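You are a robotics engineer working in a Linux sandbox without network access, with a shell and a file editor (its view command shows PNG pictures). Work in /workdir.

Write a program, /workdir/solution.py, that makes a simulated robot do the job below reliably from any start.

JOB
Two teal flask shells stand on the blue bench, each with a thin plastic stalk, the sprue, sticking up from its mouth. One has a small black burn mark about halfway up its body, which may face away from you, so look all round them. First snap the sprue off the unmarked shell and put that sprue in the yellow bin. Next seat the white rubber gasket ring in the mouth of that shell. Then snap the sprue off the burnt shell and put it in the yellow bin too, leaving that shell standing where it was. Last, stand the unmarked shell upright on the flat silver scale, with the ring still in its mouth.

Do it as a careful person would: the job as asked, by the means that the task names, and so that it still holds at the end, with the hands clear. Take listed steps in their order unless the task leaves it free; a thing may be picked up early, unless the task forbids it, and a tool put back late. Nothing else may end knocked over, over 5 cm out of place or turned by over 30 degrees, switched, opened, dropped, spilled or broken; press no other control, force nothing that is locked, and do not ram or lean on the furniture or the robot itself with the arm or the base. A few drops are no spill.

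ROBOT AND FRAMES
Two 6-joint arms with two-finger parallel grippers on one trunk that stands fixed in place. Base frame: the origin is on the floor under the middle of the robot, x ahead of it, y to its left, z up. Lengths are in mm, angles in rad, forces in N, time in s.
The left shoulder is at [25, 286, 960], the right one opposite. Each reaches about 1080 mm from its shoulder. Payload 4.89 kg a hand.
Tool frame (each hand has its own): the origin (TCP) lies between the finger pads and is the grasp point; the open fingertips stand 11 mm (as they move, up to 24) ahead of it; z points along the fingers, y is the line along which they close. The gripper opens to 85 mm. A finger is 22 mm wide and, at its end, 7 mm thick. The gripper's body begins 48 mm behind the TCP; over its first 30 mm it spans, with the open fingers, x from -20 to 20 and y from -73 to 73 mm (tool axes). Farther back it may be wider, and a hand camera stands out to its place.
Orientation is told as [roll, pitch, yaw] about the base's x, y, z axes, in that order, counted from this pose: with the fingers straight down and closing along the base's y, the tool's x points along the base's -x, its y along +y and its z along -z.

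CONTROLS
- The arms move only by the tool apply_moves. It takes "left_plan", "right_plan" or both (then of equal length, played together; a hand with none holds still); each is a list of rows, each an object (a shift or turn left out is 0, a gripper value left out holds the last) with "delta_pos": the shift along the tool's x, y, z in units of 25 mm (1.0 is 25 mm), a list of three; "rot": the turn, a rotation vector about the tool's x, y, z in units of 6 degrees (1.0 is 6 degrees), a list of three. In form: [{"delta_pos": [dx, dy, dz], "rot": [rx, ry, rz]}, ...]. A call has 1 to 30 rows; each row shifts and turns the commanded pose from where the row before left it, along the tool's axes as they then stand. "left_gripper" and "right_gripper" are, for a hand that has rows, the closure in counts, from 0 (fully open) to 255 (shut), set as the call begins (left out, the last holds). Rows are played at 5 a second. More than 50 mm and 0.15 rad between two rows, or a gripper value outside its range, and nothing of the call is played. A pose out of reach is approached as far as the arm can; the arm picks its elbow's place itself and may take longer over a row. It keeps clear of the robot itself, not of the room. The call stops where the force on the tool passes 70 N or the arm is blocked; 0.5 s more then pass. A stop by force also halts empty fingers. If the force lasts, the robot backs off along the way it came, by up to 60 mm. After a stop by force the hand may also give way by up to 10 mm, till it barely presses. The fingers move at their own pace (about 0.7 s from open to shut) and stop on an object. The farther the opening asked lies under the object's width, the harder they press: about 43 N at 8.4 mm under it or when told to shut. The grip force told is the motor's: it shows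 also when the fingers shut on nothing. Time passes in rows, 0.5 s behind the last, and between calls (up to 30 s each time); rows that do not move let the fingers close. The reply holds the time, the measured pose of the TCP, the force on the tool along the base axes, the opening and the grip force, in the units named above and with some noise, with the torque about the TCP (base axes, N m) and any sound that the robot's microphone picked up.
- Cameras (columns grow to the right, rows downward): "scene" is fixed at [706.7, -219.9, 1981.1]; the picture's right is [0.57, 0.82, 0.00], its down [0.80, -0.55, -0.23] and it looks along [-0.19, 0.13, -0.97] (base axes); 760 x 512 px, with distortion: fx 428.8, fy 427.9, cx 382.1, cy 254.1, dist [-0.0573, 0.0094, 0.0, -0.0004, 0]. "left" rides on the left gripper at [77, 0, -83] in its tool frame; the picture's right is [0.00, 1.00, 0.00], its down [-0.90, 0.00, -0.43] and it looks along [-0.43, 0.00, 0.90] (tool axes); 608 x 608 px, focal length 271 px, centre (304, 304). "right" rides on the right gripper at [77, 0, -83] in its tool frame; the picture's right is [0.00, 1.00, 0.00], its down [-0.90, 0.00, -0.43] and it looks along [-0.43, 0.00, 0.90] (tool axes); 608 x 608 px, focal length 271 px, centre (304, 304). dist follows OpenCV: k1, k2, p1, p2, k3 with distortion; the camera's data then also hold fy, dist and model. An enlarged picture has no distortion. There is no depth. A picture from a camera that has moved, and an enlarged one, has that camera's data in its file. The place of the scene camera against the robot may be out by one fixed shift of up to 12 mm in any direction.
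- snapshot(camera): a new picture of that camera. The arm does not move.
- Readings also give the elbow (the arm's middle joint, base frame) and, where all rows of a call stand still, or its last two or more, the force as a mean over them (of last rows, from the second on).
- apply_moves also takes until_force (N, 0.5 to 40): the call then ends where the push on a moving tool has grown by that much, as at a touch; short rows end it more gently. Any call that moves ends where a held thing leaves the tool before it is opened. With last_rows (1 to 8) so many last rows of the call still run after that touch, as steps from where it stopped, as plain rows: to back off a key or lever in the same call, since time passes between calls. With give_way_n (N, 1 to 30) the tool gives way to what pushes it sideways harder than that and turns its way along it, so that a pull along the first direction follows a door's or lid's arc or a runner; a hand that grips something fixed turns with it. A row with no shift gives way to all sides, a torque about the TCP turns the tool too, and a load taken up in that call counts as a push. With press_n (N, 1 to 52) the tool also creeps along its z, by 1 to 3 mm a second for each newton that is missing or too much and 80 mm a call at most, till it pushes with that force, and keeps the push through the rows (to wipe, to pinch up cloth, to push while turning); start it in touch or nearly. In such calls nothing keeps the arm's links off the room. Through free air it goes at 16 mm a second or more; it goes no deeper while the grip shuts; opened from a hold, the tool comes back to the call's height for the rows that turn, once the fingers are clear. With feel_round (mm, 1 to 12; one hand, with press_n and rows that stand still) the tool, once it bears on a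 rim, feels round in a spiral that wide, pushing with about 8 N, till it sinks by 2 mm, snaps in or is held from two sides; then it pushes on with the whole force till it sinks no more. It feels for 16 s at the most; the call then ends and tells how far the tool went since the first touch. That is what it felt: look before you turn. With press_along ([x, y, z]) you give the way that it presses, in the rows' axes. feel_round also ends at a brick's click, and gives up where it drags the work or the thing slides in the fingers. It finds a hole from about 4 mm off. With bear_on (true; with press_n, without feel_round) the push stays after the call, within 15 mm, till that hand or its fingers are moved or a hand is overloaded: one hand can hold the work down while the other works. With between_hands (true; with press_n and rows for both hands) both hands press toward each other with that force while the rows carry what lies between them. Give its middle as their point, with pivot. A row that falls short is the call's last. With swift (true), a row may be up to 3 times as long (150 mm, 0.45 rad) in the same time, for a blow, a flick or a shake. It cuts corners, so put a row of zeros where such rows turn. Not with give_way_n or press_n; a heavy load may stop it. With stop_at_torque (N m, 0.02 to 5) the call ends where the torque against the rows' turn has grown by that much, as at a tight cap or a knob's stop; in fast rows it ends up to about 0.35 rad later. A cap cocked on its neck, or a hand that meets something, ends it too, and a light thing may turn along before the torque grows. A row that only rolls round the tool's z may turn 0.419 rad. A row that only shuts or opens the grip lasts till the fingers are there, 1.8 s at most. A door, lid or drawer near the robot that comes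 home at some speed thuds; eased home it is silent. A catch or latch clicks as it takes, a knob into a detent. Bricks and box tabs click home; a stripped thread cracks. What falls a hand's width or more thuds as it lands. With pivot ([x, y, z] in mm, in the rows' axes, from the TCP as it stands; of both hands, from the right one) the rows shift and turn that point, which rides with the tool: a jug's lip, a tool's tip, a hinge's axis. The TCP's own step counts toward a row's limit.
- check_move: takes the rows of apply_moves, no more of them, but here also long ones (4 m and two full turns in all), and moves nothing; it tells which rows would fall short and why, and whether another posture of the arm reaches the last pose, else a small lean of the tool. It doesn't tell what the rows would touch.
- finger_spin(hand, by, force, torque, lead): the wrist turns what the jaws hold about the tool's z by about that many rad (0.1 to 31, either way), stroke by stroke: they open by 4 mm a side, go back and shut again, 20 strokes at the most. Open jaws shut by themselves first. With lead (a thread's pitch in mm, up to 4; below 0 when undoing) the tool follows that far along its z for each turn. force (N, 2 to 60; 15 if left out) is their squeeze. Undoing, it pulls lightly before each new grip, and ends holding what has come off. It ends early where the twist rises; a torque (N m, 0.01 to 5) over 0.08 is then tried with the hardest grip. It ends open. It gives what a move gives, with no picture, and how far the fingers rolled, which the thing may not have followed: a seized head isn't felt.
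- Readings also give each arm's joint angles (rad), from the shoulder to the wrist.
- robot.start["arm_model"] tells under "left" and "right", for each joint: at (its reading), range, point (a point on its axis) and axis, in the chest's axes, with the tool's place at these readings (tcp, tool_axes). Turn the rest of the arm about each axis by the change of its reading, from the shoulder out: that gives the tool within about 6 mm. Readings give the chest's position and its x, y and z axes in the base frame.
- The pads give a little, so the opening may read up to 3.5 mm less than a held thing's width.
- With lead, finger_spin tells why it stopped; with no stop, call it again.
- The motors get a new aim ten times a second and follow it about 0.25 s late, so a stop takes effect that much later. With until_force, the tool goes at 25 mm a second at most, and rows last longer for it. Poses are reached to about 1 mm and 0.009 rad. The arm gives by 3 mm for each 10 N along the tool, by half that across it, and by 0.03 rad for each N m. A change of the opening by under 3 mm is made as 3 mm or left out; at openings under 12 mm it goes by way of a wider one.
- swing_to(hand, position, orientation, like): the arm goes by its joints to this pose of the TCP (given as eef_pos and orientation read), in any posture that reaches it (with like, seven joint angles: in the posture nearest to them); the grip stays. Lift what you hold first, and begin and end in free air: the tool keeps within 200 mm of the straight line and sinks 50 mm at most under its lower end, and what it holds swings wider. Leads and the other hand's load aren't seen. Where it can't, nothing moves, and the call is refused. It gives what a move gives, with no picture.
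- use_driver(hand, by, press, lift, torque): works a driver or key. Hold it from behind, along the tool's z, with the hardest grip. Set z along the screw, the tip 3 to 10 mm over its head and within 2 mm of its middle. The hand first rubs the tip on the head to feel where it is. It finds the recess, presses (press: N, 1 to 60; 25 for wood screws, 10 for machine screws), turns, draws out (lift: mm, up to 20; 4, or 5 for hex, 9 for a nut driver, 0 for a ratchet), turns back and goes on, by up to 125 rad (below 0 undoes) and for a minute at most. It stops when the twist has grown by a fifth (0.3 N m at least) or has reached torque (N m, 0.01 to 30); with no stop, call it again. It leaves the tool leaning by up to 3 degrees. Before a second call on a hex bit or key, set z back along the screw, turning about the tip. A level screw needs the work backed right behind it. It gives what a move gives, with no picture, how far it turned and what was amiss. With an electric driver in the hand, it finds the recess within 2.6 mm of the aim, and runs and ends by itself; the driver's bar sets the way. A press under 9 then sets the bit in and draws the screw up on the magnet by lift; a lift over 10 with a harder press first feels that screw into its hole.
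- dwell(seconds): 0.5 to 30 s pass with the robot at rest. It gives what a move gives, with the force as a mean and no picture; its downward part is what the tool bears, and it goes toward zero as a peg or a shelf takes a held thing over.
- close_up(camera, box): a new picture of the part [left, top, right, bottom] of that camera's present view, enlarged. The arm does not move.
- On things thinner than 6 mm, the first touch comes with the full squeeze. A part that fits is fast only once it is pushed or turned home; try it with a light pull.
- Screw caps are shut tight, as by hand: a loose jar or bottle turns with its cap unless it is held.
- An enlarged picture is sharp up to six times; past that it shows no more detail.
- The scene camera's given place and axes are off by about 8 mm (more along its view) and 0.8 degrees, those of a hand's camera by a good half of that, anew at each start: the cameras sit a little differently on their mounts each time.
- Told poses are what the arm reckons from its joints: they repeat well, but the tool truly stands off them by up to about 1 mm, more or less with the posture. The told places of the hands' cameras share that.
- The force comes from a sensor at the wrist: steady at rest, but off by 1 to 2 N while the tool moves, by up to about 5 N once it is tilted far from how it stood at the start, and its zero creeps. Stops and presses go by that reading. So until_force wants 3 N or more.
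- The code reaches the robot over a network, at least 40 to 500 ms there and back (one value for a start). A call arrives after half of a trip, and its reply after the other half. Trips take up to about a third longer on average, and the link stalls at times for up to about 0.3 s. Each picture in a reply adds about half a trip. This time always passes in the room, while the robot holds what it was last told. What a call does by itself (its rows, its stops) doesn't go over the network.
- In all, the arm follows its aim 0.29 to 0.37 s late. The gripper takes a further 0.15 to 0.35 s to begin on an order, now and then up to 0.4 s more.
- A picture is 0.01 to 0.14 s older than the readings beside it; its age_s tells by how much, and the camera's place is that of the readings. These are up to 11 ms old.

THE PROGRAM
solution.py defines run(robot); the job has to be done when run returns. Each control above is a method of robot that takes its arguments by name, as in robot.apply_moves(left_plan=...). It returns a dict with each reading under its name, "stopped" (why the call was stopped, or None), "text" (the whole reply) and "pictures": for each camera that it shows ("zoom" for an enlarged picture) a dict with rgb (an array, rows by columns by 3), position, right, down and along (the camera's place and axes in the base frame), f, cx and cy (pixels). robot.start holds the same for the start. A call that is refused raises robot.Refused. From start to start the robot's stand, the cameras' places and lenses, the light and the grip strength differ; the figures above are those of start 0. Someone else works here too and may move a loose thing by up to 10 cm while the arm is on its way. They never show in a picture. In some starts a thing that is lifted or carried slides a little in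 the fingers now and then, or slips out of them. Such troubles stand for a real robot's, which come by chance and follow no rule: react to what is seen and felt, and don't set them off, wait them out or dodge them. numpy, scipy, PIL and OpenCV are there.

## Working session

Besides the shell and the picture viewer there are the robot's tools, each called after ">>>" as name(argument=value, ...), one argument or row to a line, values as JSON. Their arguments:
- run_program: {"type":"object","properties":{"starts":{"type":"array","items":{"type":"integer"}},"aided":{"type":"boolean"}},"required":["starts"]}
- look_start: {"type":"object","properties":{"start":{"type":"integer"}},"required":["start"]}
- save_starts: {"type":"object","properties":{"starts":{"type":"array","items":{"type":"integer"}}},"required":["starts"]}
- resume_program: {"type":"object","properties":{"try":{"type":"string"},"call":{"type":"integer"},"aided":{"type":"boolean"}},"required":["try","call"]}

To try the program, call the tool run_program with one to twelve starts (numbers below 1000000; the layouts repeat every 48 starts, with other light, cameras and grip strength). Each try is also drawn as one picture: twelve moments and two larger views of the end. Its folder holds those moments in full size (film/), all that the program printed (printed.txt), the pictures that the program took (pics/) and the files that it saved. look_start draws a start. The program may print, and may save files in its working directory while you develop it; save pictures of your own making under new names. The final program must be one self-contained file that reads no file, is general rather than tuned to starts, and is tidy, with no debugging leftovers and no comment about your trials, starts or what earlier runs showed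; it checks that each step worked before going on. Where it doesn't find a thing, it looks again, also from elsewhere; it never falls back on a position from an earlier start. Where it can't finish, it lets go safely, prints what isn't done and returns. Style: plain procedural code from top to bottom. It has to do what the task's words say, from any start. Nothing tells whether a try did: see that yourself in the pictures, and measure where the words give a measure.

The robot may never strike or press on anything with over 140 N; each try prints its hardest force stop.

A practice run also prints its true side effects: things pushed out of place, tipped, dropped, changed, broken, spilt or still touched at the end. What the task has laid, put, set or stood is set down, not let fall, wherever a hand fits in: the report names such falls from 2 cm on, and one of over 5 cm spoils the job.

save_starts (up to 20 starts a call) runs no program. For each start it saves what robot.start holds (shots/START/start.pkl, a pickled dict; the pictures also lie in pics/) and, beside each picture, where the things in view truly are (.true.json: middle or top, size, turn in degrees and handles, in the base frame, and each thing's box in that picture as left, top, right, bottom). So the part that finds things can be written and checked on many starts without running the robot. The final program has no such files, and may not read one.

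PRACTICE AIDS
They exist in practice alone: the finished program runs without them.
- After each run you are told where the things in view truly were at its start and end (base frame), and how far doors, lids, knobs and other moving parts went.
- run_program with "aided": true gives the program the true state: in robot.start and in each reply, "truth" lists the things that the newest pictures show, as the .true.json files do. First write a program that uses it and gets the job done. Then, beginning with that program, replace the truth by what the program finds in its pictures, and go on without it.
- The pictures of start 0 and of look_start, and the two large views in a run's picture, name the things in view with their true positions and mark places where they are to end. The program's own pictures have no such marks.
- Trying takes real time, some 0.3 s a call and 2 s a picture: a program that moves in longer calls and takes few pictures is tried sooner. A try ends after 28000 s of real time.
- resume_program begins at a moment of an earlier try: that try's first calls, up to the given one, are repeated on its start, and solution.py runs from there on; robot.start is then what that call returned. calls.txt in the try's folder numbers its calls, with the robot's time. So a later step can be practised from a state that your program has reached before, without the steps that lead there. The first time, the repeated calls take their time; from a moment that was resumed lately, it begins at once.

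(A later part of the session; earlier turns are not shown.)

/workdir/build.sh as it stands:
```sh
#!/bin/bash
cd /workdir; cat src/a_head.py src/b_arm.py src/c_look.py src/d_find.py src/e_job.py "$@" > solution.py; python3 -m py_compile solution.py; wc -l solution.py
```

```bash
cd /workdir && cat src/d_find.py
```

```text
# ---------------------------------------------------------------- finding things in pictures

def tinted(picture, low_hue, high_hue, least_saturation):
    hue, saturation, value = np.float32(cv2.split(cv2.cvtColor(picture["rgb"], cv2.COLOR_RGB2HSV)))
    return (2 * hue > low_hue) & (2 * hue < high_hue) & (saturation > least_saturation) & (value > 60)


def teal(picture):
    return tinted(picture, 140, 198, 20)


def shell_coloured(picture):
    """Teal, or so bright that the colour is washed out."""
    red, _, blue = cv2.split(picture["rgb"])
    return teal(picture) | ((whiteness(picture) > 0.9) & (blue >= red))


def whiteness(picture):
    return picture["rgb"].min(axis=2) / 255


def paleness(picture):
    """Near 1 where there is no colour, and less on teal or blue."""
    red, green, _ = np.float32(cv2.split(picture["rgb"]))
    return (red + 1) / (green + 10)


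def rubber(picture):
    return (paleness(picture) > 0.87) & (whiteness(picture) > 0.35)


def brightness(picture):
    return picture["rgb"][..., 1] / 255


def level_grid(area, height, pixel):
    """Points that cover an area, given as middle and half sizes, at this height."""
    middle, half = area
    x, y = np.meshgrid(*[np.arange(-h, h + pixel / 2, pixel) for h in half], indexing="ij")
    return above(middle, height) + np.dstack([x, y, 0 * x])


def around(xy, reach):
    return xy, (reach, reach)


def peaks(score, grid, spacing, least):
    """Index pairs of the score's peaks that reach the least value, best first."""
    score, found = score.copy(), []
    while score.max() >= least and len(found) < 5:
        index = np.unravel_index(score.argmax(), score.shape)
        found.append(index)
        score[np.linalg.norm(grid - grid[index], axis=2) < spacing] = -np.inf
    return found


def matches(picture, image, area, height, pixel, shape, size, least, yaws=(0,)):
    """Places where a shape stands out in the image laid flat at this height, best first.

    shape(u, v) gives the zone that should be high, then those that should be low, within size
    of its middle.
    """
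    grid = level_grid(area, height, pixel)
    plan = sample(picture, image, grid)
    offsets = level_grid(around((0, 0), pixel * np.ceil(size / pixel)), 0, pixel)
    scores = []
    for yaw in yaws:
        zones = shape(offsets @ heading(yaw), offsets @ heading(yaw + 90))
        high, *low = [cv2.filter2D(np.nan_to_num(plan, nan=min(i, 1)), -1, np.float32(zone / zone.sum()))
                      for i, zone in enumerate(zones)]
        scores.append(high - np.max(low, axis=0))
    score, best_yaw = np.max(scores, axis=0), np.argmax(scores, axis=0)
    return [SimpleNamespace(xy=grid[index][:2], yaw=yaws[best_yaw[index]], score=score[index])
            for index in peaks(score, grid, size, least)]


def band(distance, low, high):
    return (distance >= low) & (distance < high)


def edge_circle(picture, image, centre, low, high):
    """The circle along which the image rises most steeply outward: xy, radius and misfits."""
    radii = np.arange(low, high, 0.1)
    rays = np.nan_to_num(sample(picture, image, circle(centre, radii, 90)))
    steepest = ndimage.gaussian_filter1d(rays, 4, axis=0, order=1).argmax(axis=0)
    edge = circle(centre, radii, 90)[steepest, np.arange(90), :2]
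    fit = least_squares(lambda guess: np.linalg.norm(edge - guess[:2], axis=1) - guess[2],
                        [*centre[:2], np.median(radii[steepest])], loss="cauchy", f_scale=0.3)
    return fit.x[:2], fit.x[2], fit.fun


def spot_shells(pictures, area):
    """Places where a standing shell would fill teal parts of all the pictures, best first."""
    grid = level_grid(area, 0, 12.0)
    levels = (30, 66), (120, 66), (210, 66), (290, 56), (345, 32)
    body = np.vstack([circle(height * UP, radius, 8) for height, radius in levels])
    votes = np.dstack([sample(picture, teal(picture), grid[:, :, None] + body) for picture in pictures])
    score = np.nansum(votes, axis=2) / (np.isfinite(votes).sum(axis=2) + 20)
    score = ndimage.gaussian_filter(score, 1.0)
    return [SimpleNamespace(xy=grid[index][:2], score=score[index])
            for index in peaks(score, grid, 2 * BODY_R, 0.35)]


def spot_mouths(picture, area, base=0.0):
    """Dark bores inside a light collar, at the height of a shell that stands on this base."""
    def shape(u, v):
        return band(np.hypot(u, v), BORE_R + 1, BORE_R + 6), band(np.hypot(u, v), 10, BORE_R - 3)

    found = matches(picture, np.sqrt(brightness(picture)), area, base + SEAT_H, 1.0, shape, 35, 0.12)
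    return [mouth for mouth in found if np.nanmean(
        sample(picture, shell_coloured(picture), circle(above(mouth.xy, base + 320), np.array([45, 52])))) > 0.7]


def spout_heading(picture, xy, base):
    """Where the spout points, seen from plumb above; None if unclear.

    Spout, handle and the sprue's crossbar lie in one line; only the handle juts out far.
    """
    def jutting(height, radii, width):
        points = circle(above(xy, base + height), np.array(radii), 720)
        seen = np.nan_to_num(sample(picture, shell_coloured(picture), points)).mean(axis=0)
        seen = ndimage.uniform_filter1d(seen, width, mode="wrap")
        return np.maximum(seen - np.maximum(np.roll(seen, width + 6), np.roll(seen, -width - 6)), 0)

    line = jutting(RIM_H, (48, 49, 50), 45) + jutting(SEAT_H, (15, 18, 21), 17)
    score = np.roll(jutting(HANDLE_H, (98, 106, 114), 29), 360) + 0.4 * (line + np.roll(line, 360))
    return (score.argmax() / 2 + 180) % 360 - 180 if score.max() > 0.6 else None


def across_bore(mouth):
    """The middle of anything light that lies across the dark bore, or None."""
    points = circle(mouth.seat, np.arange(2.0, 21.0), 120)
    light = sample(mouth.zoom, brightness(mouth.zoom), points) > 0.3
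    return points[light].mean(axis=0) if light.mean() > 0.05 else None


def gasket_fit(mouth):
    """The share of the seat that white rubber covers, and that rubber's outer circle."""
    top = mouth.seat + RING_H * UP
    cover = np.mean(sample(mouth.zoom, rubber(mouth.zoom), circle(top, 28.5, 90)) > 0.5)
    xy, radius, misfit = edge_circle(mouth.zoom, -paleness(mouth.zoom), top, 26, 37)
    return SimpleNamespace(cover=cover, xy=xy, radius=radius, misfit=np.percentile(np.abs(misfit), 80))


def burn_area(picture, shell):
    """Area (mm2) of the largest dark blot, with even skin all round it, that faces the camera."""
    facing = angle_of(picture["position"] - above(shell.xy, 0))
    bearings = facing + np.degrees(np.arange(-80, 81) / BODY_R)
    skin = above(shell.xy, 0) + np.arange(90, 260)[:, None, None] * UP
    skin = skin + BODY_R * np.array([heading(bearing) for bearing in bearings])
    plain = np.nan_to_num(sample(picture, picture["rgb"][..., 1:].mean(axis=2), skin))
    labels, count = ndimage.label(plain < 0.5 * ndimage.grey_closing(plain, size=25))
    areas = [0]
    for label in range(1, count + 1):
        blot = labels == label
        distance = ndimage.distance_transform_edt(~blot)
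        dim, usual = np.percentile(plain[band(distance, 4, 9)], (10, 50))
        if (blot.sum() < 600 and distance[:, [0, -1]].min() > 8 and dim > 0.75 * usual
                and plain[blot].mean() < 0.5 * usual):
            areas.append(blot.sum())
    return max(areas)


def spot_rings(picture, area):
    def shape(u, v):
        radius = np.hypot(u, v)
        return (band(radius, RING_IN_R, RING_OUT_R), band(radius, 8, RING_IN_R - 2),
                band(radius, RING_OUT_R + 3, RING_OUT_R + 10))

    return matches(picture, whiteness(picture), area, RING_H - 2, 1.5, shape, 42, 0.2)


def ring_on_fingers(picture, pose):
    """Whether white rubber shows both before and behind the fingertips, as of a ring that hangs level."""
    for side in (1, -1):
        strip = np.array([[(side * x, y, 19.0) for y in range(-8, 9, 2)] for x in range(22, 33)])
        if sample(picture, rubber(picture), pose[0] + strip @ pose[1].T).mean(axis=1).max() < 0.7:
            return False
    return True


def spot_sprues(picture, area):
    """Teal T shapes that lie flat; yaw leads from the crossbar along the stalk."""
    def shape(u, v):
        stalk, crossbar = band(u, -30, 32), band(u, -38, -34) & (np.abs(v) < 22)
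        return (stalk & (np.abs(v) < 2)) | crossbar, stalk & band(v, 7, 12), stalk & band(v, -12, -7)

    return matches(picture, shell_coloured(picture), area, 3, 1.5, shape, 45, 0.6, np.arange(0, 360, 6))


def spot_bins(picture, area):
    """Yellow outlines of the size of the bin's rim."""
    grid = level_grid(area, BIN_H, 1.5)
    yellow = ndimage.binary_opening(sample(picture, tinted(picture, 33, 72, 45), grid) > 0.5)
    labels, _ = ndimage.label(ndimage.binary_dilation(yellow, iterations=3))
    found = []
    for label in np.flatnonzero(np.bincount(labels[yellow], minlength=1) > 2500):
        xy, size, yaw = cv2.minAreaRect(np.float32(grid[yellow & (labels == label)][:, :2]))
        misfit = np.abs(np.sort(size)[::-1] - BIN_SIZE).max()
        if misfit < 70:
            found.append(SimpleNamespace(xy=np.array(xy), yaw=yaw + 90 * (size[0] < size[1]), misfit=misfit))
    return sorted(found, key=lambda tub: tub.misfit)


def bin_floor(tub):
    return level_grid(((0, 0), np.array(BIN_SIZE) / 2 - 14), 8, 1.0) @ turn(UP, tub.yaw).T + [*tub.xy, 0]


def litter_area(picture, tub):
    """Area (mm2) of thin things on the bin's floor; wide patches of glare and dirt do not count."""
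    floor = np.uint8(np.nan_to_num(sample(picture, picture["rgb"][..., 2], bin_floor(tub))))
    labels, _ = ndimage.label(cv2.absdiff(floor, cv2.medianBlur(floor, 17)) > 20, np.ones((3, 3)))
    areas = np.bincount(labels.ravel())[1:]
    return areas[areas > 60].sum()


def display_marks(picture, plate):
    """Area (mm2) of dark print near either end of a plate, where a scale has its display."""
    areas = []
    for end in (plate.yaw, plate.yaw + 180):
        patch = level_grid(((0.39 * SCALE_SIZE[0], 0), (12, 36)), SCALE_H, 0.5) @ turn(UP, end).T
        plain = np.nan_to_num(sample(picture, brightness(picture), patch + [*plate.xy, 0]))
        areas.append((plain < 0.72 * ndimage.grey_closing(plain, size=24)).sum() / 4)
    return max(areas)


def spot_plates(picture, area):
    """Light grey plates of the scale's size."""
    pixel = area[1][1] / 160

    def shape(u, v):
        distance = np.maximum(np.abs(u) - SCALE_SIZE[0] / 2, np.abs(v) - SCALE_SIZE[1] / 2)
        sides = u > SCALE_SIZE[0] / 2, u < -SCALE_SIZE[0] / 2, v > SCALE_SIZE[1] / 2, v < -SCALE_SIZE[1] / 2
        return [band(distance, -4 * pixel, 0)] + [band(distance, 0, 4 * pixel) & side for side in sides]

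    red, _, blue = np.float32(cv2.split(picture["rgb"]))
    grey = np.clip(1.5 - 6 * np.abs(blue - red) / (blue + red + 20), 0, 1)
    image = 0.15 * grey + np.sqrt(whiteness(picture))
    return matches(picture, image, area, SCALE_H, pixel, shape, 160, 0.08, np.arange(0, 180, 3))


def spot_scales(picture, area):
    return [plate for plate in spot_plates(picture, area) if display_marks(picture, plate) > 120]
```

```bash
cd /workdir && cat src/e_job.py
```

```text
# ---------------------------------------------------------------- looking for things

def places_to_look(cell, guess, last):
    """Where a thing last was, then where the scene camera shows its like, then all over the bench."""
    if last is not None:
        yield last
    park(cell, *HANDS)
    for thing in guess(cell.robot.snapshot(camera="scene")["pictures"]["scene"], BENCH_AREA):
        yield thing.xy
    yield from SWEEP


def find(cell, hand, name, spot, eye, last=None, guess=None, level=0.0, **limits):
    """Find a thing with spot, in a picture taken from right above it at the eye's height."""
    for place in places_to_look(cell, guess or spot, last):
        for _ in range(3):
            eyes = [above(place, height) for height in (eye, HIGH_EYE)]
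            if not aim(cell, hand, eyes, above(place, level), **limits):
                break
            picture = take_picture(cell, hand)
            found = spot(picture, around(place, 0.55 * (HIGH_EYE - level) + 30))
            if not found:
                break
            if apart(found[0].xy, place) < 0.1 * (HIGH_EYE - level):
                found[0].picture = picture
                return found[0]
            place = found[0].xy
    raise CannotFinish(f"the {name} was not found")


def find_bin(cell, hand):
    cell.bin = find(cell, hand, "bin", spot_bins, HIGH_EYE, cell.bin and cell.bin.xy)


def measure_mouth(cell, hand, xy, base):
    """The bore's middle and apparent radius, from an enlarged picture."""
    zoom = take_picture(cell, hand, circle(above(xy, base + SEAT_H), 55))
    xy, _, _ = edge_circle(zoom, np.minimum(brightness(zoom), 0.3), above(xy, base + SEAT_H), 16, 38)
    xy, radius, _ = edge_circle(zoom, brightness(zoom), above(xy, base + SEAT_H), 21, 30)
    return SimpleNamespace(xy=xy, radius=radius, zoom=zoom, seat=above(xy, base + SEAT_H))


def find_mouth(cell, hand, shell=None, **limits):
    """Find the mouth of this shell, or with none given, of a shell that is not yet known."""
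    base = shell.base if shell else 0.0

    def not_others(found):
        return [thing for thing in found
                if all(other is shell or apart(thing.xy, other.xy) > BODY_R for other in cell.shells)]

    return find(cell, hand, "shell", lambda picture, area: not_others(spot_mouths(picture, area, base)),
                HIGH_EYE + base, shell and shell.xy,
                lambda picture, area: not_others(spot_shells([picture], area)), base + SEAT_H, **limits)


def locate_shell(cell, hand, shell, **limits):
    """Bring the shell's place and heading up to date from plumb above; returns its mouth."""
    found = find_mouth(cell, hand, shell, **limits)
    mouth = measure_mouth(cell, hand, found.xy, shell.base)
    spout = spout_heading(found.picture, mouth.xy, shell.base)
    if spout is not None and (shell.has_sprue or apart(mouth.xy, shell.xy) > 20):
        shell.spout, shell.handle_seen = spout, True
    shell.xy = mouth.xy
    return mouth


def stays_put(cell, hand, shell):
    """Whether the shell's mouth, seen from where the hand is, is where it was."""
    found = spot_mouths(take_picture(cell, hand), around(shell.xy, 30), shell.base)
    return bool(found) and apart(found[0].xy, shell.xy) < 6


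# ---------------------------------------------------------------- which shell is which

def calibrate(cell, hand, shell):
    """Learn how the hand's camera sits, from one mouth seen with the hand turned both ways."""
    for _ in range(TRIES):
        first = locate_shell(cell, hand, shell, yaws=[-90], leans=[0])
        rotation = tool_pose(cell, hand)[1]
        second = locate_shell(cell, hand, shell, yaws=[90], leans=[0])
        if apart(first.xy, second.xy) < 30 and abs(first.radius - second.radius) < 0.7 and shell.handle_seen:
            shell.xy = (first.xy + second.xy) / 2
            depth = (HIGH_EYE - SEAT_H) * (1 - 2 * BORE_R / (first.radius + second.radius))
            cell.camera_error[hand] = np.r_[first.xy - shell.xy, depth] @ rotation
            return
    raise CannotFinish("a shell could not be measured")


def look_round(cell, hand, shell, first_bearing):
    """The area of the largest burn mark that shows from four sides of the shell."""
    areas = [0]
    body = np.array([circle(above(shell.xy, height), BODY_R + 16) for height in (60, 290)])
    for bearing in range(first_bearing, first_bearing + 360, 90):
        eyes = [above(shell.xy, SIDE_EYE) + distance * heading(bearing) for distance in (280, 230, 180)]
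        if aim(cell, hand, eyes, above(shell.xy, 180)):
            areas.append(burn_area(take_picture(cell, hand, body), shell))
    return max(areas)


def new_shell(xy):
    return SimpleNamespace(xy=xy, base=0.0, spout=0.0, handle_seen=False, has_sprue=True)


def survey(cell):
    """Find both shells and look all round them; returns the unmarked and the burnt one."""
    guesses = spot_shells(list(cell.robot.start["pictures"].values()), BENCH_AREA)
    cell.shells = [new_shell(guess.xy) for guess in guesses[:2]]
    for hand in HANDS[len(cell.shells):]:
        cell.shells.append(new_shell(find_mouth(cell, hand).xy))
    cell.shells.sort(key=lambda shell: -shell.xy[1])
    for first_bearing in (45, 0, 20):
        burns = []
        for hand, shell in zip(HANDS, cell.shells):
            if cell.camera_error[hand].any():
                locate_shell(cell, hand, shell)
            else:
                calibrate(cell, hand, shell)
            burns.append(look_round(cell, hand, shell, first_bearing))
        if max(burns) > max(15, 2 * min(burns)):
            return [cell.shells[index] for index in np.argsort(burns)]
    raise CannotFinish("the burnt shell could not be told from the other")


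# ---------------------------------------------------------------- sprues

def stalk_pose(cell, hand, shell):
    """A grip near the top of the stalk, with the hand leaning away from the handle."""
    side, options = np.sign(cell.shoulder[hand][1]), []
    for lean, toward in [(0, 90), (0, 45), *itertools.product((20, 35, 45), (75, 60, 45, 30))]:
        pose = above(shell.xy, SPRUE_TOP_H - 9), attitude(180 - side * toward, lean, -side * toward)
        options.append((backed(pose, 14), 0.2 * lean))
    pose = best_pose(cell, hand, options, 60, 30, enough=20)
    if pose is None:
        raise CannotFinish("the sprue is out of reach")
    return pose


def take_handle(cell, hand, hold):
    """Close in on the handle and grip it; tells whether it is held."""
    if move(cell, hand, hold, step=20, until_force=8)[1]:
        return False
    settle(cell, hand, hold)
    set_jaws(cell, hand, 0)
    return abs(opening_of(cell, hand) - HANDLE_WIDTH) < 4


def take_stalk(cell, hand, grip):
    """Come down astride the stalk and grip it; tells whether it is held."""
    move(cell, hand, shifted(grip, 30 * UP), opening=30)
    settle(cell, hand, shifted(grip, 30 * UP))
    if move(cell, hand, grip, step=15, until_force=6)[1]:
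        return False
    set_jaws(cell, hand, 0)
    return abs(opening_of(cell, hand) - STALK_WIDTH) < 3


def break_off(cell, hand, foot):
    """Pull and bend the gripped stalk till it snaps, and lift it; tells whether it came along."""
    grip = cell.commanded[hand]
    axis = np.cross(UP, grip[1][:, 1])
    for count in range(1, 9):
        pull = shifted(swung(grip, foot, axis, 0.8 * min(count, 3)), 2 * count * UP)
        text, stopped = move(cell, hand, pull, rest=2, in_touch=True)
        if stopped or "pop" in text:
            break
    _, stopped = move(cell, hand, shifted(grip, 45 * UP), step=15, until_force=10)
    return not stopped and opening_of(cell, hand) > 3


def snap_sprue(cell, hand, shell):
    """One try, with the other hand steadying the shell by its handle.

    Returns where the sprue's foot is in the tool's frame, or None if the hand has no sprue.
    """
    holder, foot = other_hand(hand), None
    grip = stalk_pose(cell, hand, shell)
    travel(cell, hand, shifted(grip, 70 * UP), opening=70)
    if not stays_put(cell, hand, shell):
        return None
    hold = (above(shell.xy, HANDLE_H) - HANDLE_R * heading(shell.spout),
            attitude(shell.spout, 22, shell.spout))
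    travel(cell, holder, backed(hold, 70), opening=55)
    if stays_put(cell, hand, shell) and take_handle(cell, holder, hold):
        xy = measure_mouth(cell, hand, shell.xy, 0).xy
        grip, shell.xy = shifted(grip, np.r_[xy - shell.xy, 0]), xy
        if take_stalk(cell, hand, grip) and break_off(cell, hand, above(xy, SPRUE_FOOT_H)):
            foot = (above(xy, SPRUE_FOOT_H) - grip[0]) @ grip[1]
            cell.release[hand], shell.has_sprue = 22, False
        else:
            set_jaws(cell, hand, 30, in_touch=True)
            move(cell, hand, shifted(grip, 70 * UP), step=20)
    set_jaws(cell, holder, 55)
    move(cell, holder, backed(hold, 70), step=25)
    park(cell, holder)
    return foot


def bin_pose(cell, hand, foot):
    """A pose that has the sprue's foot on the floor of the bin and the hand clear of its walls."""
    length, width, options = heading(cell.bin.yaw), heading(cell.bin.yaw - 90), []
    for along, across, yaw, toward in itertools.product(
            (-30, 0, 30), (-25, -10, 10, 25), (-105, -75, 75, 105), (-150, -30, 30, 150)):
        rotation = attitude(cell.bin.yaw + yaw, 22, cell.bin.yaw + toward)
        position = above(cell.bin.xy, 4) + along * length + across * width - rotation @ foot
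        if abs((position - above(cell.bin.xy, 0)) @ width) < 55:
            options.append(((position, rotation), 0.1 * abs(across) + 0.03 * abs(along)))
    pose = best_pose(cell, hand, options, 130, 15)
    if pose is None:
        raise CannotFinish("the hand cannot reach into the bin")
    return pose


def lay_in_bin(cell, hand, foot):
    """Lower the held sprue till it bears on the floor of the bin, and leave it there."""
    for _ in range(TRIES):
        pose = bin_pose(cell, hand, foot)
        travel(cell, hand, shifted(pose, 140 * UP), step=30)
        seen = spot_bins(take_picture(cell, hand), around(cell.bin.xy, 260))
        if seen and apart(seen[0].xy, cell.bin.xy) < 20:
            break
        last = cell.bin.xy
        find_bin(cell, hand)
        if apart(last, cell.bin.xy) < 8:
            travel(cell, hand, shifted(pose, 140 * UP), step=30)
            break
    else:
        raise CannotFinish("the bin does not stay in its place")
    lower = [shifted(pose, -depth * UP) for depth in range(5, 60, 5)]
    lowest = [pose, *itertools.takewhile(lambda low: clearance(cell, hand, [low], 22) > 2, lower)][-1]
    with suppress(Dropped):
        move(cell, hand, shifted(pose, 35 * UP), step=25)
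        touch_down(cell, hand, lowest, 3)
        let_go(cell, hand)
    move(cell, hand, shifted(pose, 140 * UP), step=25)


def in_bin(cell, xy):
    local = (above(xy, 0) - above(cell.bin.xy, 0)) @ turn(UP, cell.bin.yaw)
    return np.all(np.abs(local[:2]) < np.array(BIN_SIZE) / 2)


def behind_shell(cell, picture, xy):
    """Whether a shell hides this place on the bench from the camera."""
    sight = np.linspace(picture["position"], above(xy, 0), 100)
    return any(shell_distance(shell, sight).min() < 0 for shell in cell.shells)


def fallen_stalk_pose(cell, sprue):
    """A hand that can pinch the stalk of a sprue that lies on the bench, and its pose."""
    options = []
    for flip, lean, toward in itertools.product((0, 180), (0, 15, 30), range(0, 360, 30)):
        rotation = attitude(sprue.yaw + flip, lean, sprue.yaw + toward)
        options.append((backed((above(sprue.xy, 0), rotation), 24), lean / 5 + 40 * abs(rotation[2, 1])))
    for hand in HANDS:
        park(cell, other_hand(hand))
        pose = best_pose(cell, hand, options, 50, 22, enough=15)
        if pose is not None:
            return hand, pose
    raise CannotFinish("the fallen sprue is out of reach")


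def recover_sprue(cell):
    """One try at bringing a sprue that has fallen on the bench to the bin."""
    def spot(picture, area):
        return [sprue for sprue in spot_sprues(picture, area)
                if not in_bin(cell, sprue.xy) and not behind_shell(cell, picture, sprue.xy)]

    sprue = find(cell, hand_for(cell.dropped_at), "fallen sprue", spot, HIGH_EYE, cell.dropped_at)
    hand, grip = fallen_stalk_pose(cell, sprue)
    cell.dropped_at = sprue.xy
    travel(cell, hand, shifted(grip, HOVER * UP), rise=30, opening=FULL_OPEN)
    for near in spot_sprues(take_picture(cell, hand), around(sprue.xy, 55))[:1]:
        grip = shifted(grip, np.r_[near.xy - sprue.xy, 0])
    move(cell, hand, shifted(grip, 30 * UP), opening=16)
    settle(cell, hand, shifted(grip, 30 * UP))
    touch_down(cell, hand, shifted(grip, -4 * UP), 4)
    set_jaws(cell, hand, 0, in_touch=True)
    move(cell, hand, shifted(grip, 50 * UP), step=15)
    if opening_of(cell, hand) > 3:
        cell.release[hand] = 22
        lay_in_bin(cell, hand, np.array([0.0, 0.0, 62.0]))


def look_in_bin(cell, hand):
    """Find the bin; returns how much of its floor (mm2) is covered by sprues."""
    find_bin(cell, hand)
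    return litter_area(take_picture(cell, hand, bin_floor(cell.bin)), cell.bin)


def trim(cell, shell):
    """Snap the shell's sprue off and put it in the bin."""
    hand, cell.dropped_at = hand_for(heading(shell.spout)), shell.xy
    covered = look_in_bin(cell, hand)
    for _ in range(TRIES + 2):
        with suppress(Dropped):
            if not shell.has_sprue:
                recover_sprue(cell)
            elif (foot := snap_sprue(cell, hand, shell)) is not None:
                lay_in_bin(cell, hand, foot)
        if not shell.has_sprue and look_in_bin(cell, hand) > covered + 120:
            return
        shell.has_sprue = across_bore(locate_shell(cell, hand, shell)) is not None
    raise CannotFinish("a sprue could not be brought to the bin")


# ---------------------------------------------------------------- the gasket ring

def upright_pose(cell, hand, position, yaws, opening):
    """Fingers straight down at the position, turned to whichever of the yaws suits best; or None."""
    options = [((position, attitude(yaw)), np.linalg.norm(turn_between(cell.commanded[hand][1], attitude(yaw))))
               for yaw in yaws]
    return best_pose(cell, hand, options, 40, opening, enough=15)


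def mouth_pose(cell, hand, shell, height, yaw):
    """Fingers straight down over the mouth, with the TCP this high over the seat."""
    pose = upright_pose(cell, hand, above(shell.xy, SEAT_H + height), [yaw, yaw + 180], RING_SPREAD)
    if pose is None:
        raise CannotFinish("the hand cannot stand upright over the mouth")
    return pose


def take_ring(cell, hand, grip, spread):
    """Reach into the ring, spread the fingers, which keeps it round, and lift it."""
    top = shifted(grip, 35 * UP)
    travel(cell, hand, top, rise=30, opening=18)
    settle(cell, hand, top)
    move(cell, hand, grip, step=10, rest=1, until_force=6)
    if tool_pose(cell, hand)[0][2] - grip[0][2] < 3:
        for opening in (32, spread):
            set_jaws(cell, hand, opening, in_touch=True)
        cell.release[hand] = 22
    move(cell, hand, top, step=10)


def put_ring_down(cell, hand):
    """Leave the ring where it was taken from; shut fingers pressed on the bench shed one that clings."""
    pose = upright_pose(cell, hand, above(cell.ring_place, RING_GRIP_H), RING_YAWS, RING_SPREAD)
    if pose is None:
        raise CannotFinish("there is no room to put the ring down")
    travel(cell, hand, shifted(pose, 35 * UP), rise=30, step=25)
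    if hand in cell.release:
        touch_down(cell, hand, pose, 5)
        let_go(cell, hand)
    set_jaws(cell, hand, 0)
    move(cell, hand, shifted(pose, -4 * UP), step=3, rest=2, until_force=12)
    move(cell, hand, shifted(pose, 35 * UP), step=10)


def drag_ring(cell, hand, xy):
    """Hook the ring with shut, leaning fingers and draw it to where the hand can stand upright."""
    for distance, lean, toward in itertools.product((50, 90, 130), (20, 35), range(0, 360, 30)):
        hook = backed((above(xy, 5), attitude(toward + 180, lean, toward)), tip_reach(0))
        goal = above(xy, RING_GRIP_H) - (distance - 15) * heading(toward)
        end = shifted(hook, -distance * heading(toward))
        if (goal[0] > BENCH_FRONT + 45 and clearance(cell, hand, [backed(hook, 60), hook, end], 0) > 8
                and upright_pose(cell, hand, goal, RING_YAWS, FULL_OPEN) is not None):
            travel(cell, hand, backed(hook, 60), rise=30, opening=0)
            move(cell, hand, hook, step=10, until_force=6)
            move(cell, hand, end, step=10, until_force=10)
            move(cell, hand, backed(cell.commanded[hand], 60), step=15)
            return goal[:2]
    raise CannotFinish("the ring lies where the hand cannot reach it")


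def pick_up_ring(cell, hand):
    """One try at taking the ring from the bench."""
    cell.ring_place = find(cell, hand, "ring", spot_rings, HIGH_EYE, cell.ring_place).xy
    grip = upright_pose(cell, hand, above(cell.ring_place, RING_GRIP_H), RING_YAWS, RING_SPREAD)
    if grip is None:
        cell.ring_place = drag_ring(cell, hand, cell.ring_place)
        return
    travel(cell, hand, shifted(grip, HOVER * UP), rise=30)
    for ring in spot_rings(take_picture(cell, hand), around(cell.ring_place, 55))[:1]:
        zoom = take_picture(cell, hand, circle(above(ring.xy, 0), 70))
        xy, _, _ = edge_circle(zoom, -whiteness(zoom), above(ring.xy, RING_H - 2), 28.5, 36)
        if apart(xy, cell.ring_place) < 15:
            take_ring(cell, hand, (above(xy, RING_GRIP_H), grip[1]), RING_SPREAD)


def holds_ring(cell, hand):
    return hand in cell.release and ring_on_fingers(take_picture(cell, hand), tool_pose(cell, hand))


def lay_ring(cell, hand, shell):
    """Push the ring down the mouth on fingers that reach on into the bore, so that it cannot tip in."""
    locate_shell(cell, hand, shell)
    pose = mouth_pose(cell, hand, shell, DEEP_H, shell.spout - 90)
    top = shifted(pose, (60 - DEEP_H) * UP)
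    travel(cell, hand, top, step=25)
    settle(cell, hand, top)
    if holds_ring(cell, hand):
        move(cell, hand, shifted(top, -13 * UP), step=8)
        move(cell, hand, pose, step=2, rest=2, until_force=15, in_touch=True)
        if tool_pose(cell, hand)[0][2] < pose[0][2] + 15:
            del cell.release[hand]
            for opening in (RING_SPREAD - 3, RING_SPREAD - 6, 22):
                set_jaws(cell, hand, opening, in_touch=True)
        move(cell, hand, top, step=10)


def press_ring(cell, hand, shell):
    """Press the ring home all round, two opposite places at a time, a little deeper each time."""
    opening = 44
    for angle, height in ((90, 4), (0, 1), (90, -1), (45, -1), (135, -1), (0, -1)):
        top = mouth_pose(cell, hand, shell, 45, shell.spout - angle)
        move(cell, hand, top, opening=opening)
        settle(cell, hand, top)
        down = above(shell.xy, SEAT_H + RING_H + height + tip_reach(opening)), top[1]
        move(cell, hand, down, step=4, rest=2, in_touch=True, until_force=30)
        move(cell, hand, top, step=15)


def is_seated(mouth):
    """A seated ring is squeezed smaller by its seat, and is round and true to the bore."""
    fit = gasket_fit(mouth)
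    return (fit.cover > 0.8 and mouth.radius < BORE_R - 0.6 and fit.radius < RING_OUT_R - 0.3
            and fit.misfit < 0.8 and apart(fit.xy, mouth.xy) < 1)


def seat_gasket(cell, shell):
    """Lay the ring in the shell's mouth and press it home; one that lies askew is taken out again."""
    hand, laid, pressed = hand_for(shell.xy), False, False
    for _ in range(3 * TRIES):
        axis = shell.xy
        mouth = locate_shell(cell, hand, shell)
        if pressed and is_seated(mouth):
            return
        cover, low_side = gasket_fit(mouth).cover, across_bore(mouth)
        in_mouth = cover > 0.15 or low_side is not None
        if in_mouth and apart(axis, mouth.xy) < 14 and not is_seated(mouth):
            shell.xy = axis
        pressed = cover > 0.7 and low_side is None and apart(shell.xy, mouth.xy) < 4
        with suppress(Dropped):
            if pressed:
                press_ring(cell, hand, shell)
            elif in_mouth:
                slope = angle_of((mouth.xy if low_side is None else low_side[:2]) - shell.xy)
                take_ring(cell, hand, mouth_pose(cell, hand, shell, RING_GRIP_H, slope), RING_SPREAD + 5)
            else:
                if laid:
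                    put_ring_down(cell, hand)
                pick_up_ring(cell, hand)
                if laid := holds_ring(cell, hand):
                    lay_ring(cell, hand, shell)
            if hand in cell.release:
                put_ring_down(cell, hand)
                laid = False
    raise CannotFinish("the ring could not be seated")


# ---------------------------------------------------------------- onto the scale

def carried(pose, shell, xy, angle, height):
    """Where a hand that grips the shell is, once the shell is at xy, turned, with its base this high."""
    return shifted(swung(pose, above(shell.xy, 0), UP, angle), np.r_[xy - shell.xy, height - shell.base])


def shell_route(cell, hand, shell, goal):
    """Places along the shortest way with one bend that keeps the shell clear of tall things."""
    def route(via):
        return np.vstack([np.linspace(shell.xy, via, 10), np.linspace(via, goal, 10)[1:]])

    def cost(via):
        balls = [np.array([[*above(xy, CARRY_H + BODY_R), BODY_R]]) for xy in route(via)]
        squeeze = sum(max(40 - gap(cell, hand, ball), 0) ** 2 for ball in balls)
        return apart(shell.xy, via) + apart(via, goal) + squeeze / 4 + apart(via, middle) / 20

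    middle = (shell.xy + goal) / 2
    vias = level_grid(around(middle, 25 * (apart(shell.xy, goal) // 45)), 0, 25)[..., :2].reshape(-1, 2)
    return route(min(vias, key=cost))


def plan_carry(cell, hand, shell, goal):
    """A grip on the shell's collar, and the hand's poses from there to over the goal."""
    shells, best, best_score = cell.shells, None, 0.0
    cell.shells = [other for other in shells if other is not shell]
    route = shell_route(cell, hand, shell, goal)
    for lean, skew, angle in itertools.product((25, 35, 45), (-15, 0, 15), range(-60, 61, 15)):
        cost, toward = abs(angle) / 10 + 0.4 * (lean - 25), shell.spout + skew
        if 40 - cost <= best_score:
            continue
        grip = above(shell.xy, shell.base + 353), attitude(toward + 180, lean, toward)
        way = [carried(grip, shell, xy, share * angle, CARRY_H)
               for xy, share in zip(route, np.linspace(0, 1, len(route)))]
        score = min(clearance(cell, hand, [shifted(grip, 60 * UP), grip, *way[::2], shifted(way[-1], 55 * UP)]), 40)
        if score - cost > best_score:
            best, best_score = (grip, way, angle), score - cost
    cell.shells = shells
    if best is None:
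        raise CannotFinish("there is no way to carry the shell to the scale")
    return best


def take_collar(cell, hand, grip):
    """Grip the collar, closing in small steps since a jolt would unseat the ring; tells if it is held."""
    if move(cell, hand, grip, step=15, until_force=6)[1]:
        return False
    settle(cell, hand, grip)
    for opening in (80, 76, 72, 66, 0):
        set_jaws(cell, hand, opening, in_touch=True)
    return abs(opening_of(cell, hand) - 2 * COLLAR_R) < 4


def carry_shell(cell, hand, shell, goal, base):
    """One try at carrying the shell just clear of the bench, and setting it down on a base this high."""
    grip, way, angle = plan_carry(cell, hand, shell, goal)
    travel(cell, hand, shifted(grip, 60 * UP), opening=FULL_OPEN)
    if stays_put(cell, hand, shell) and take_collar(cell, hand, grip):
        cell.release[hand] = FULL_OPEN
        with suppress(Dropped):
            poses = [cell.commanded[hand]]
            for pose in way:
                poses += straight(poses[-1], pose, 20)
            go_unhindered(cell, hand, poses[1:])
            settle(cell, hand, way[-1])
            if not touch_down(cell, hand, shifted(way[-1], (base - CARRY_H - 10) * UP), 4):
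                raise CannotFinish("the shell found nothing to stand on")
            let_go(cell, hand)
            shell.spout += angle
        shell.xy = tool_pose(cell, hand)[0][:2]
    set_jaws(cell, hand, FULL_OPEN)
    move(cell, hand, shifted(cell.commanded[hand], 60 * UP), step=15)


def stand_on_scale(cell, shell):
    """Stand the shell in the middle of the scale; should the ring come loose, seat it anew first."""
    hand, home, reseatings = other_hand(hand_for(heading(shell.spout))), shell.xy, 1
    scale = find(cell, hand, "scale", spot_scales, SCALE_EYE, guess=spot_plates)
    for _ in range(2 * TRIES):
        shell.base = SCALE_H if apart(shell.xy, scale.xy) < SCALE_SIZE[1] / 2 else 0.0
        seated = is_seated(locate_shell(cell, hand, shell))
        if not seated and reseatings:
            if apart(shell.xy, home) > 100:
                carry_shell(cell, hand, shell, home, 0.0)
            else:
                seat_gasket(cell, shell)
                reseatings -= 1
        elif apart(shell.xy, scale.xy) > 9:
            carry_shell(cell, hand, shell, scale.xy, SCALE_H)
        elif seated:
            return
        else:
            raise CannotFinish("the ring has come loose")
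    raise CannotFinish("the shell could not be stood on the scale")


# ---------------------------------------------------------------- the job

def clear_hands(cell):
    """Set down whatever is still held, and draw both hands back."""
    for hand in HANDS:
        try:
            if hand in cell.release:
                position, rotation = cell.commanded[hand]
                touch_down(cell, hand, (above(position, 24), rotation), 4)
                let_go(cell, hand)
            elif hand not in cell.parked:
                set_jaws(cell, hand, max(opening_of(cell, hand), 45))
            park(cell, hand)
        except (CannotFinish, Dropped, cell.robot.Refused):
            print(f"The {hand} hand could not be drawn back.")


def run(robot):
    cell = new_cell(robot)
    to_do = ["the unmarked shell's sprue is not in the bin", "the ring is not seated",
             "the burnt shell's sprue is not in the bin", "the unmarked shell is not on the scale"]
    try:
        unmarked, burnt = survey(cell)
        trim(cell, unmarked)
        to_do.pop(0)
        seat_gasket(cell, unmarked)
        to_do.pop(0)
        trim(cell, burnt)
        to_do.pop(0)
        stand_on_scale(cell, unmarked)
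        print("The job is done.")
    except (CannotFinish, robot.Refused) as trouble:
        print(f"Stopped because {trouble}: {'; '.join(to_do)}.")
    clear_hands(cell)
```

```bash
cd /workdir && cat dev/trace.py && cat dev/lg.sh && cat dev/f1.py && ./build.sh dev/trace.py
```

```text
# ================= development trace (not part of the final program)
import functools, time as _time
_LOG=[]; _CELL=[None]
def _fmt(v):
    if isinstance(v,SimpleNamespace): return '{'+' '.join(f'{k}={_fmt(x)}' for k,x in vars(v).items() if k not in('zoom','picture','seat') and not isinstance(x,dict))+'}' if not hasattr(v,'robot') else ''
    if isinstance(v,np.ndarray): return str(np.round(v,1).tolist()) if v.size<5 else 'M'
    if isinstance(v,(float,np.floating)): return f'{v:.2f}'
    if isinstance(v,(tuple,list)): return '('+','.join(_fmt(x) for x in v[:4])+')'
    if isinstance(v,dict): return 'pic'
    if callable(v): return ''
    return str(v)
def _log(s): _LOG.append(f"{_CELL[0].reading['t'] if _CELL[0] else 0:6.1f} c{_N[0]} {s}")
_N=[0]; _COUNT={}
def _wrap(name):
    f=globals()[name]
    def g(*a,**k):
        _COUNT[name]=_COUNT.get(name,0)+1
        try: r=f(*a,**k)
        except Exception as e: _log(f'{name} RAISED {e!r}'); raise
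        extra=''
        if name=='touch_down': extra=' at '+_fmt(tool_pose(a[0],a[1])[0])
        _log(f"{name}({' '.join(filter(None,map(_fmt,a)))[:90]}) -> {_fmt(r)}{extra}"); return r
    globals()[name]=g
for _n in 'take_collar find measure_mouth spout_heading stays_put calibrate look_round burn_area take_handle take_stalk break_off snap_sprue bin_pose lay_in_bin recover_sprue trim pick_up_ring ring_on_fingers lay_ring press_ring gasket_fit is_seated plan_carry carry_shell touch_down look_in_bin across_bore take_ring put_ring_down drag_ring spot_bins spot_scales spot_rings spot_sprues find_bin'.split(): _wrap(_n)
class _Robot:
    def __init__(s,r): s.r=r; s.start=r.start; s.Refused=r.Refused; s.seen={}
    def __getattr__(s,n):
        def call(**k):
            _N[0]+=1; r=getattr(s.r,n)(**k)
            odd=[l for l in r['text'].split('\n') if l.startswith(('stopped','heard','the ')) or 'short' in l]
            if odd or r.get('stopped'):
                _log(f"!! {[o[:60] if 'changed' in o else o for o in odd]}")
                if (r.get('stopped') and 'changed' not in r['stopped']) or 'thud' in r['text']: print('c',_N[0],odd)
            for t in r.get('truth',[]):
                if 'centre' in t and t['name']!='sprue':
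                    c=np.array(t['centre'],float)
                    if np.linalg.norm(c-s.seen.get(t['name'],c))>2: _log(f"   truth {t['name']} {t['centre']} {t.get('yaw')} {t.get('tilt')}")
                    s.seen[t['name']]=c
            return r
        return call
_new_cell=new_cell
def new_cell(robot):
    _CELL[0]=_new_cell(robot); return _CELL[0]
_run=run
def run(robot):
    try: _run(_Robot(robot))
    finally:
        open('log.txt','w').write('\n'.join(_LOG)+'\n')
        usual=dict(snap_sprue=2,recover_sprue=0,pick_up_ring=1,take_ring=1,put_ring_down=0,drag_ring=0,press_ring=1,carry_shell=1,look_round=2,find_bin=4,find=16)
        print('t',_CELL[0].reading['t'],{k:_COUNT.get(k,0) for k in usual if _COUNT.get(k,0)!=usual[k]})
#!/bin/bash
# lg.sh run from_pattern lines
sed -n "/$2/,\$p" /workdir/runs/$1/log.txt | grep -v -E "burn_area|spout_h|spot_bins|spot_scales" | sed -E 's/ base=[0-9.]+ spout=[-0-9.]+ handle_seen=True has_sprue=\w+//; s/ \[[-0-9., ]*\] (0.00|18.00|0)\)/)/; s/stopped in row ([0-9]+).*changed.*/touch \1/' | cut -c1-${4:-150} | head -${3:-50}

# fault: drop the sprue part of the way to the bin
_play=play; _armed=[True]
def play(cell,hand,poses,opening=None,in_touch=False,**o):
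    if _armed[0] and hand in cell.release and len(poses)>4:
        _armed[0]=False
        frac=[0.15,0.3,0.22,0.26,0.18,0.3][int(abs(cell.robot.start["left_eef_pos"][0])*10)%6]
        del cell.release[hand]
        _play(cell,hand,poses[:max(1,int(len(poses)*frac))]); p=tool_pose(cell,hand)[0]
        _play(cell,hand,[cell.commanded[hand]]*3,opening=20); _play(cell,hand,[cell.commanded[hand]],opening=0)
        r=cell.robot.snapshot(camera='scene')
        print('dropped',frac,p,[t['centre'] for t in r['truth'] if t['name']=='sprue'])
        cell.dropped_at=p[:2]; raise Dropped
    return _play(cell,hand,poses,opening,in_touch,**o)
def seat_gasket(cell,shell): raise CannotFinish('TRIMMED')
1360 solution.py
```

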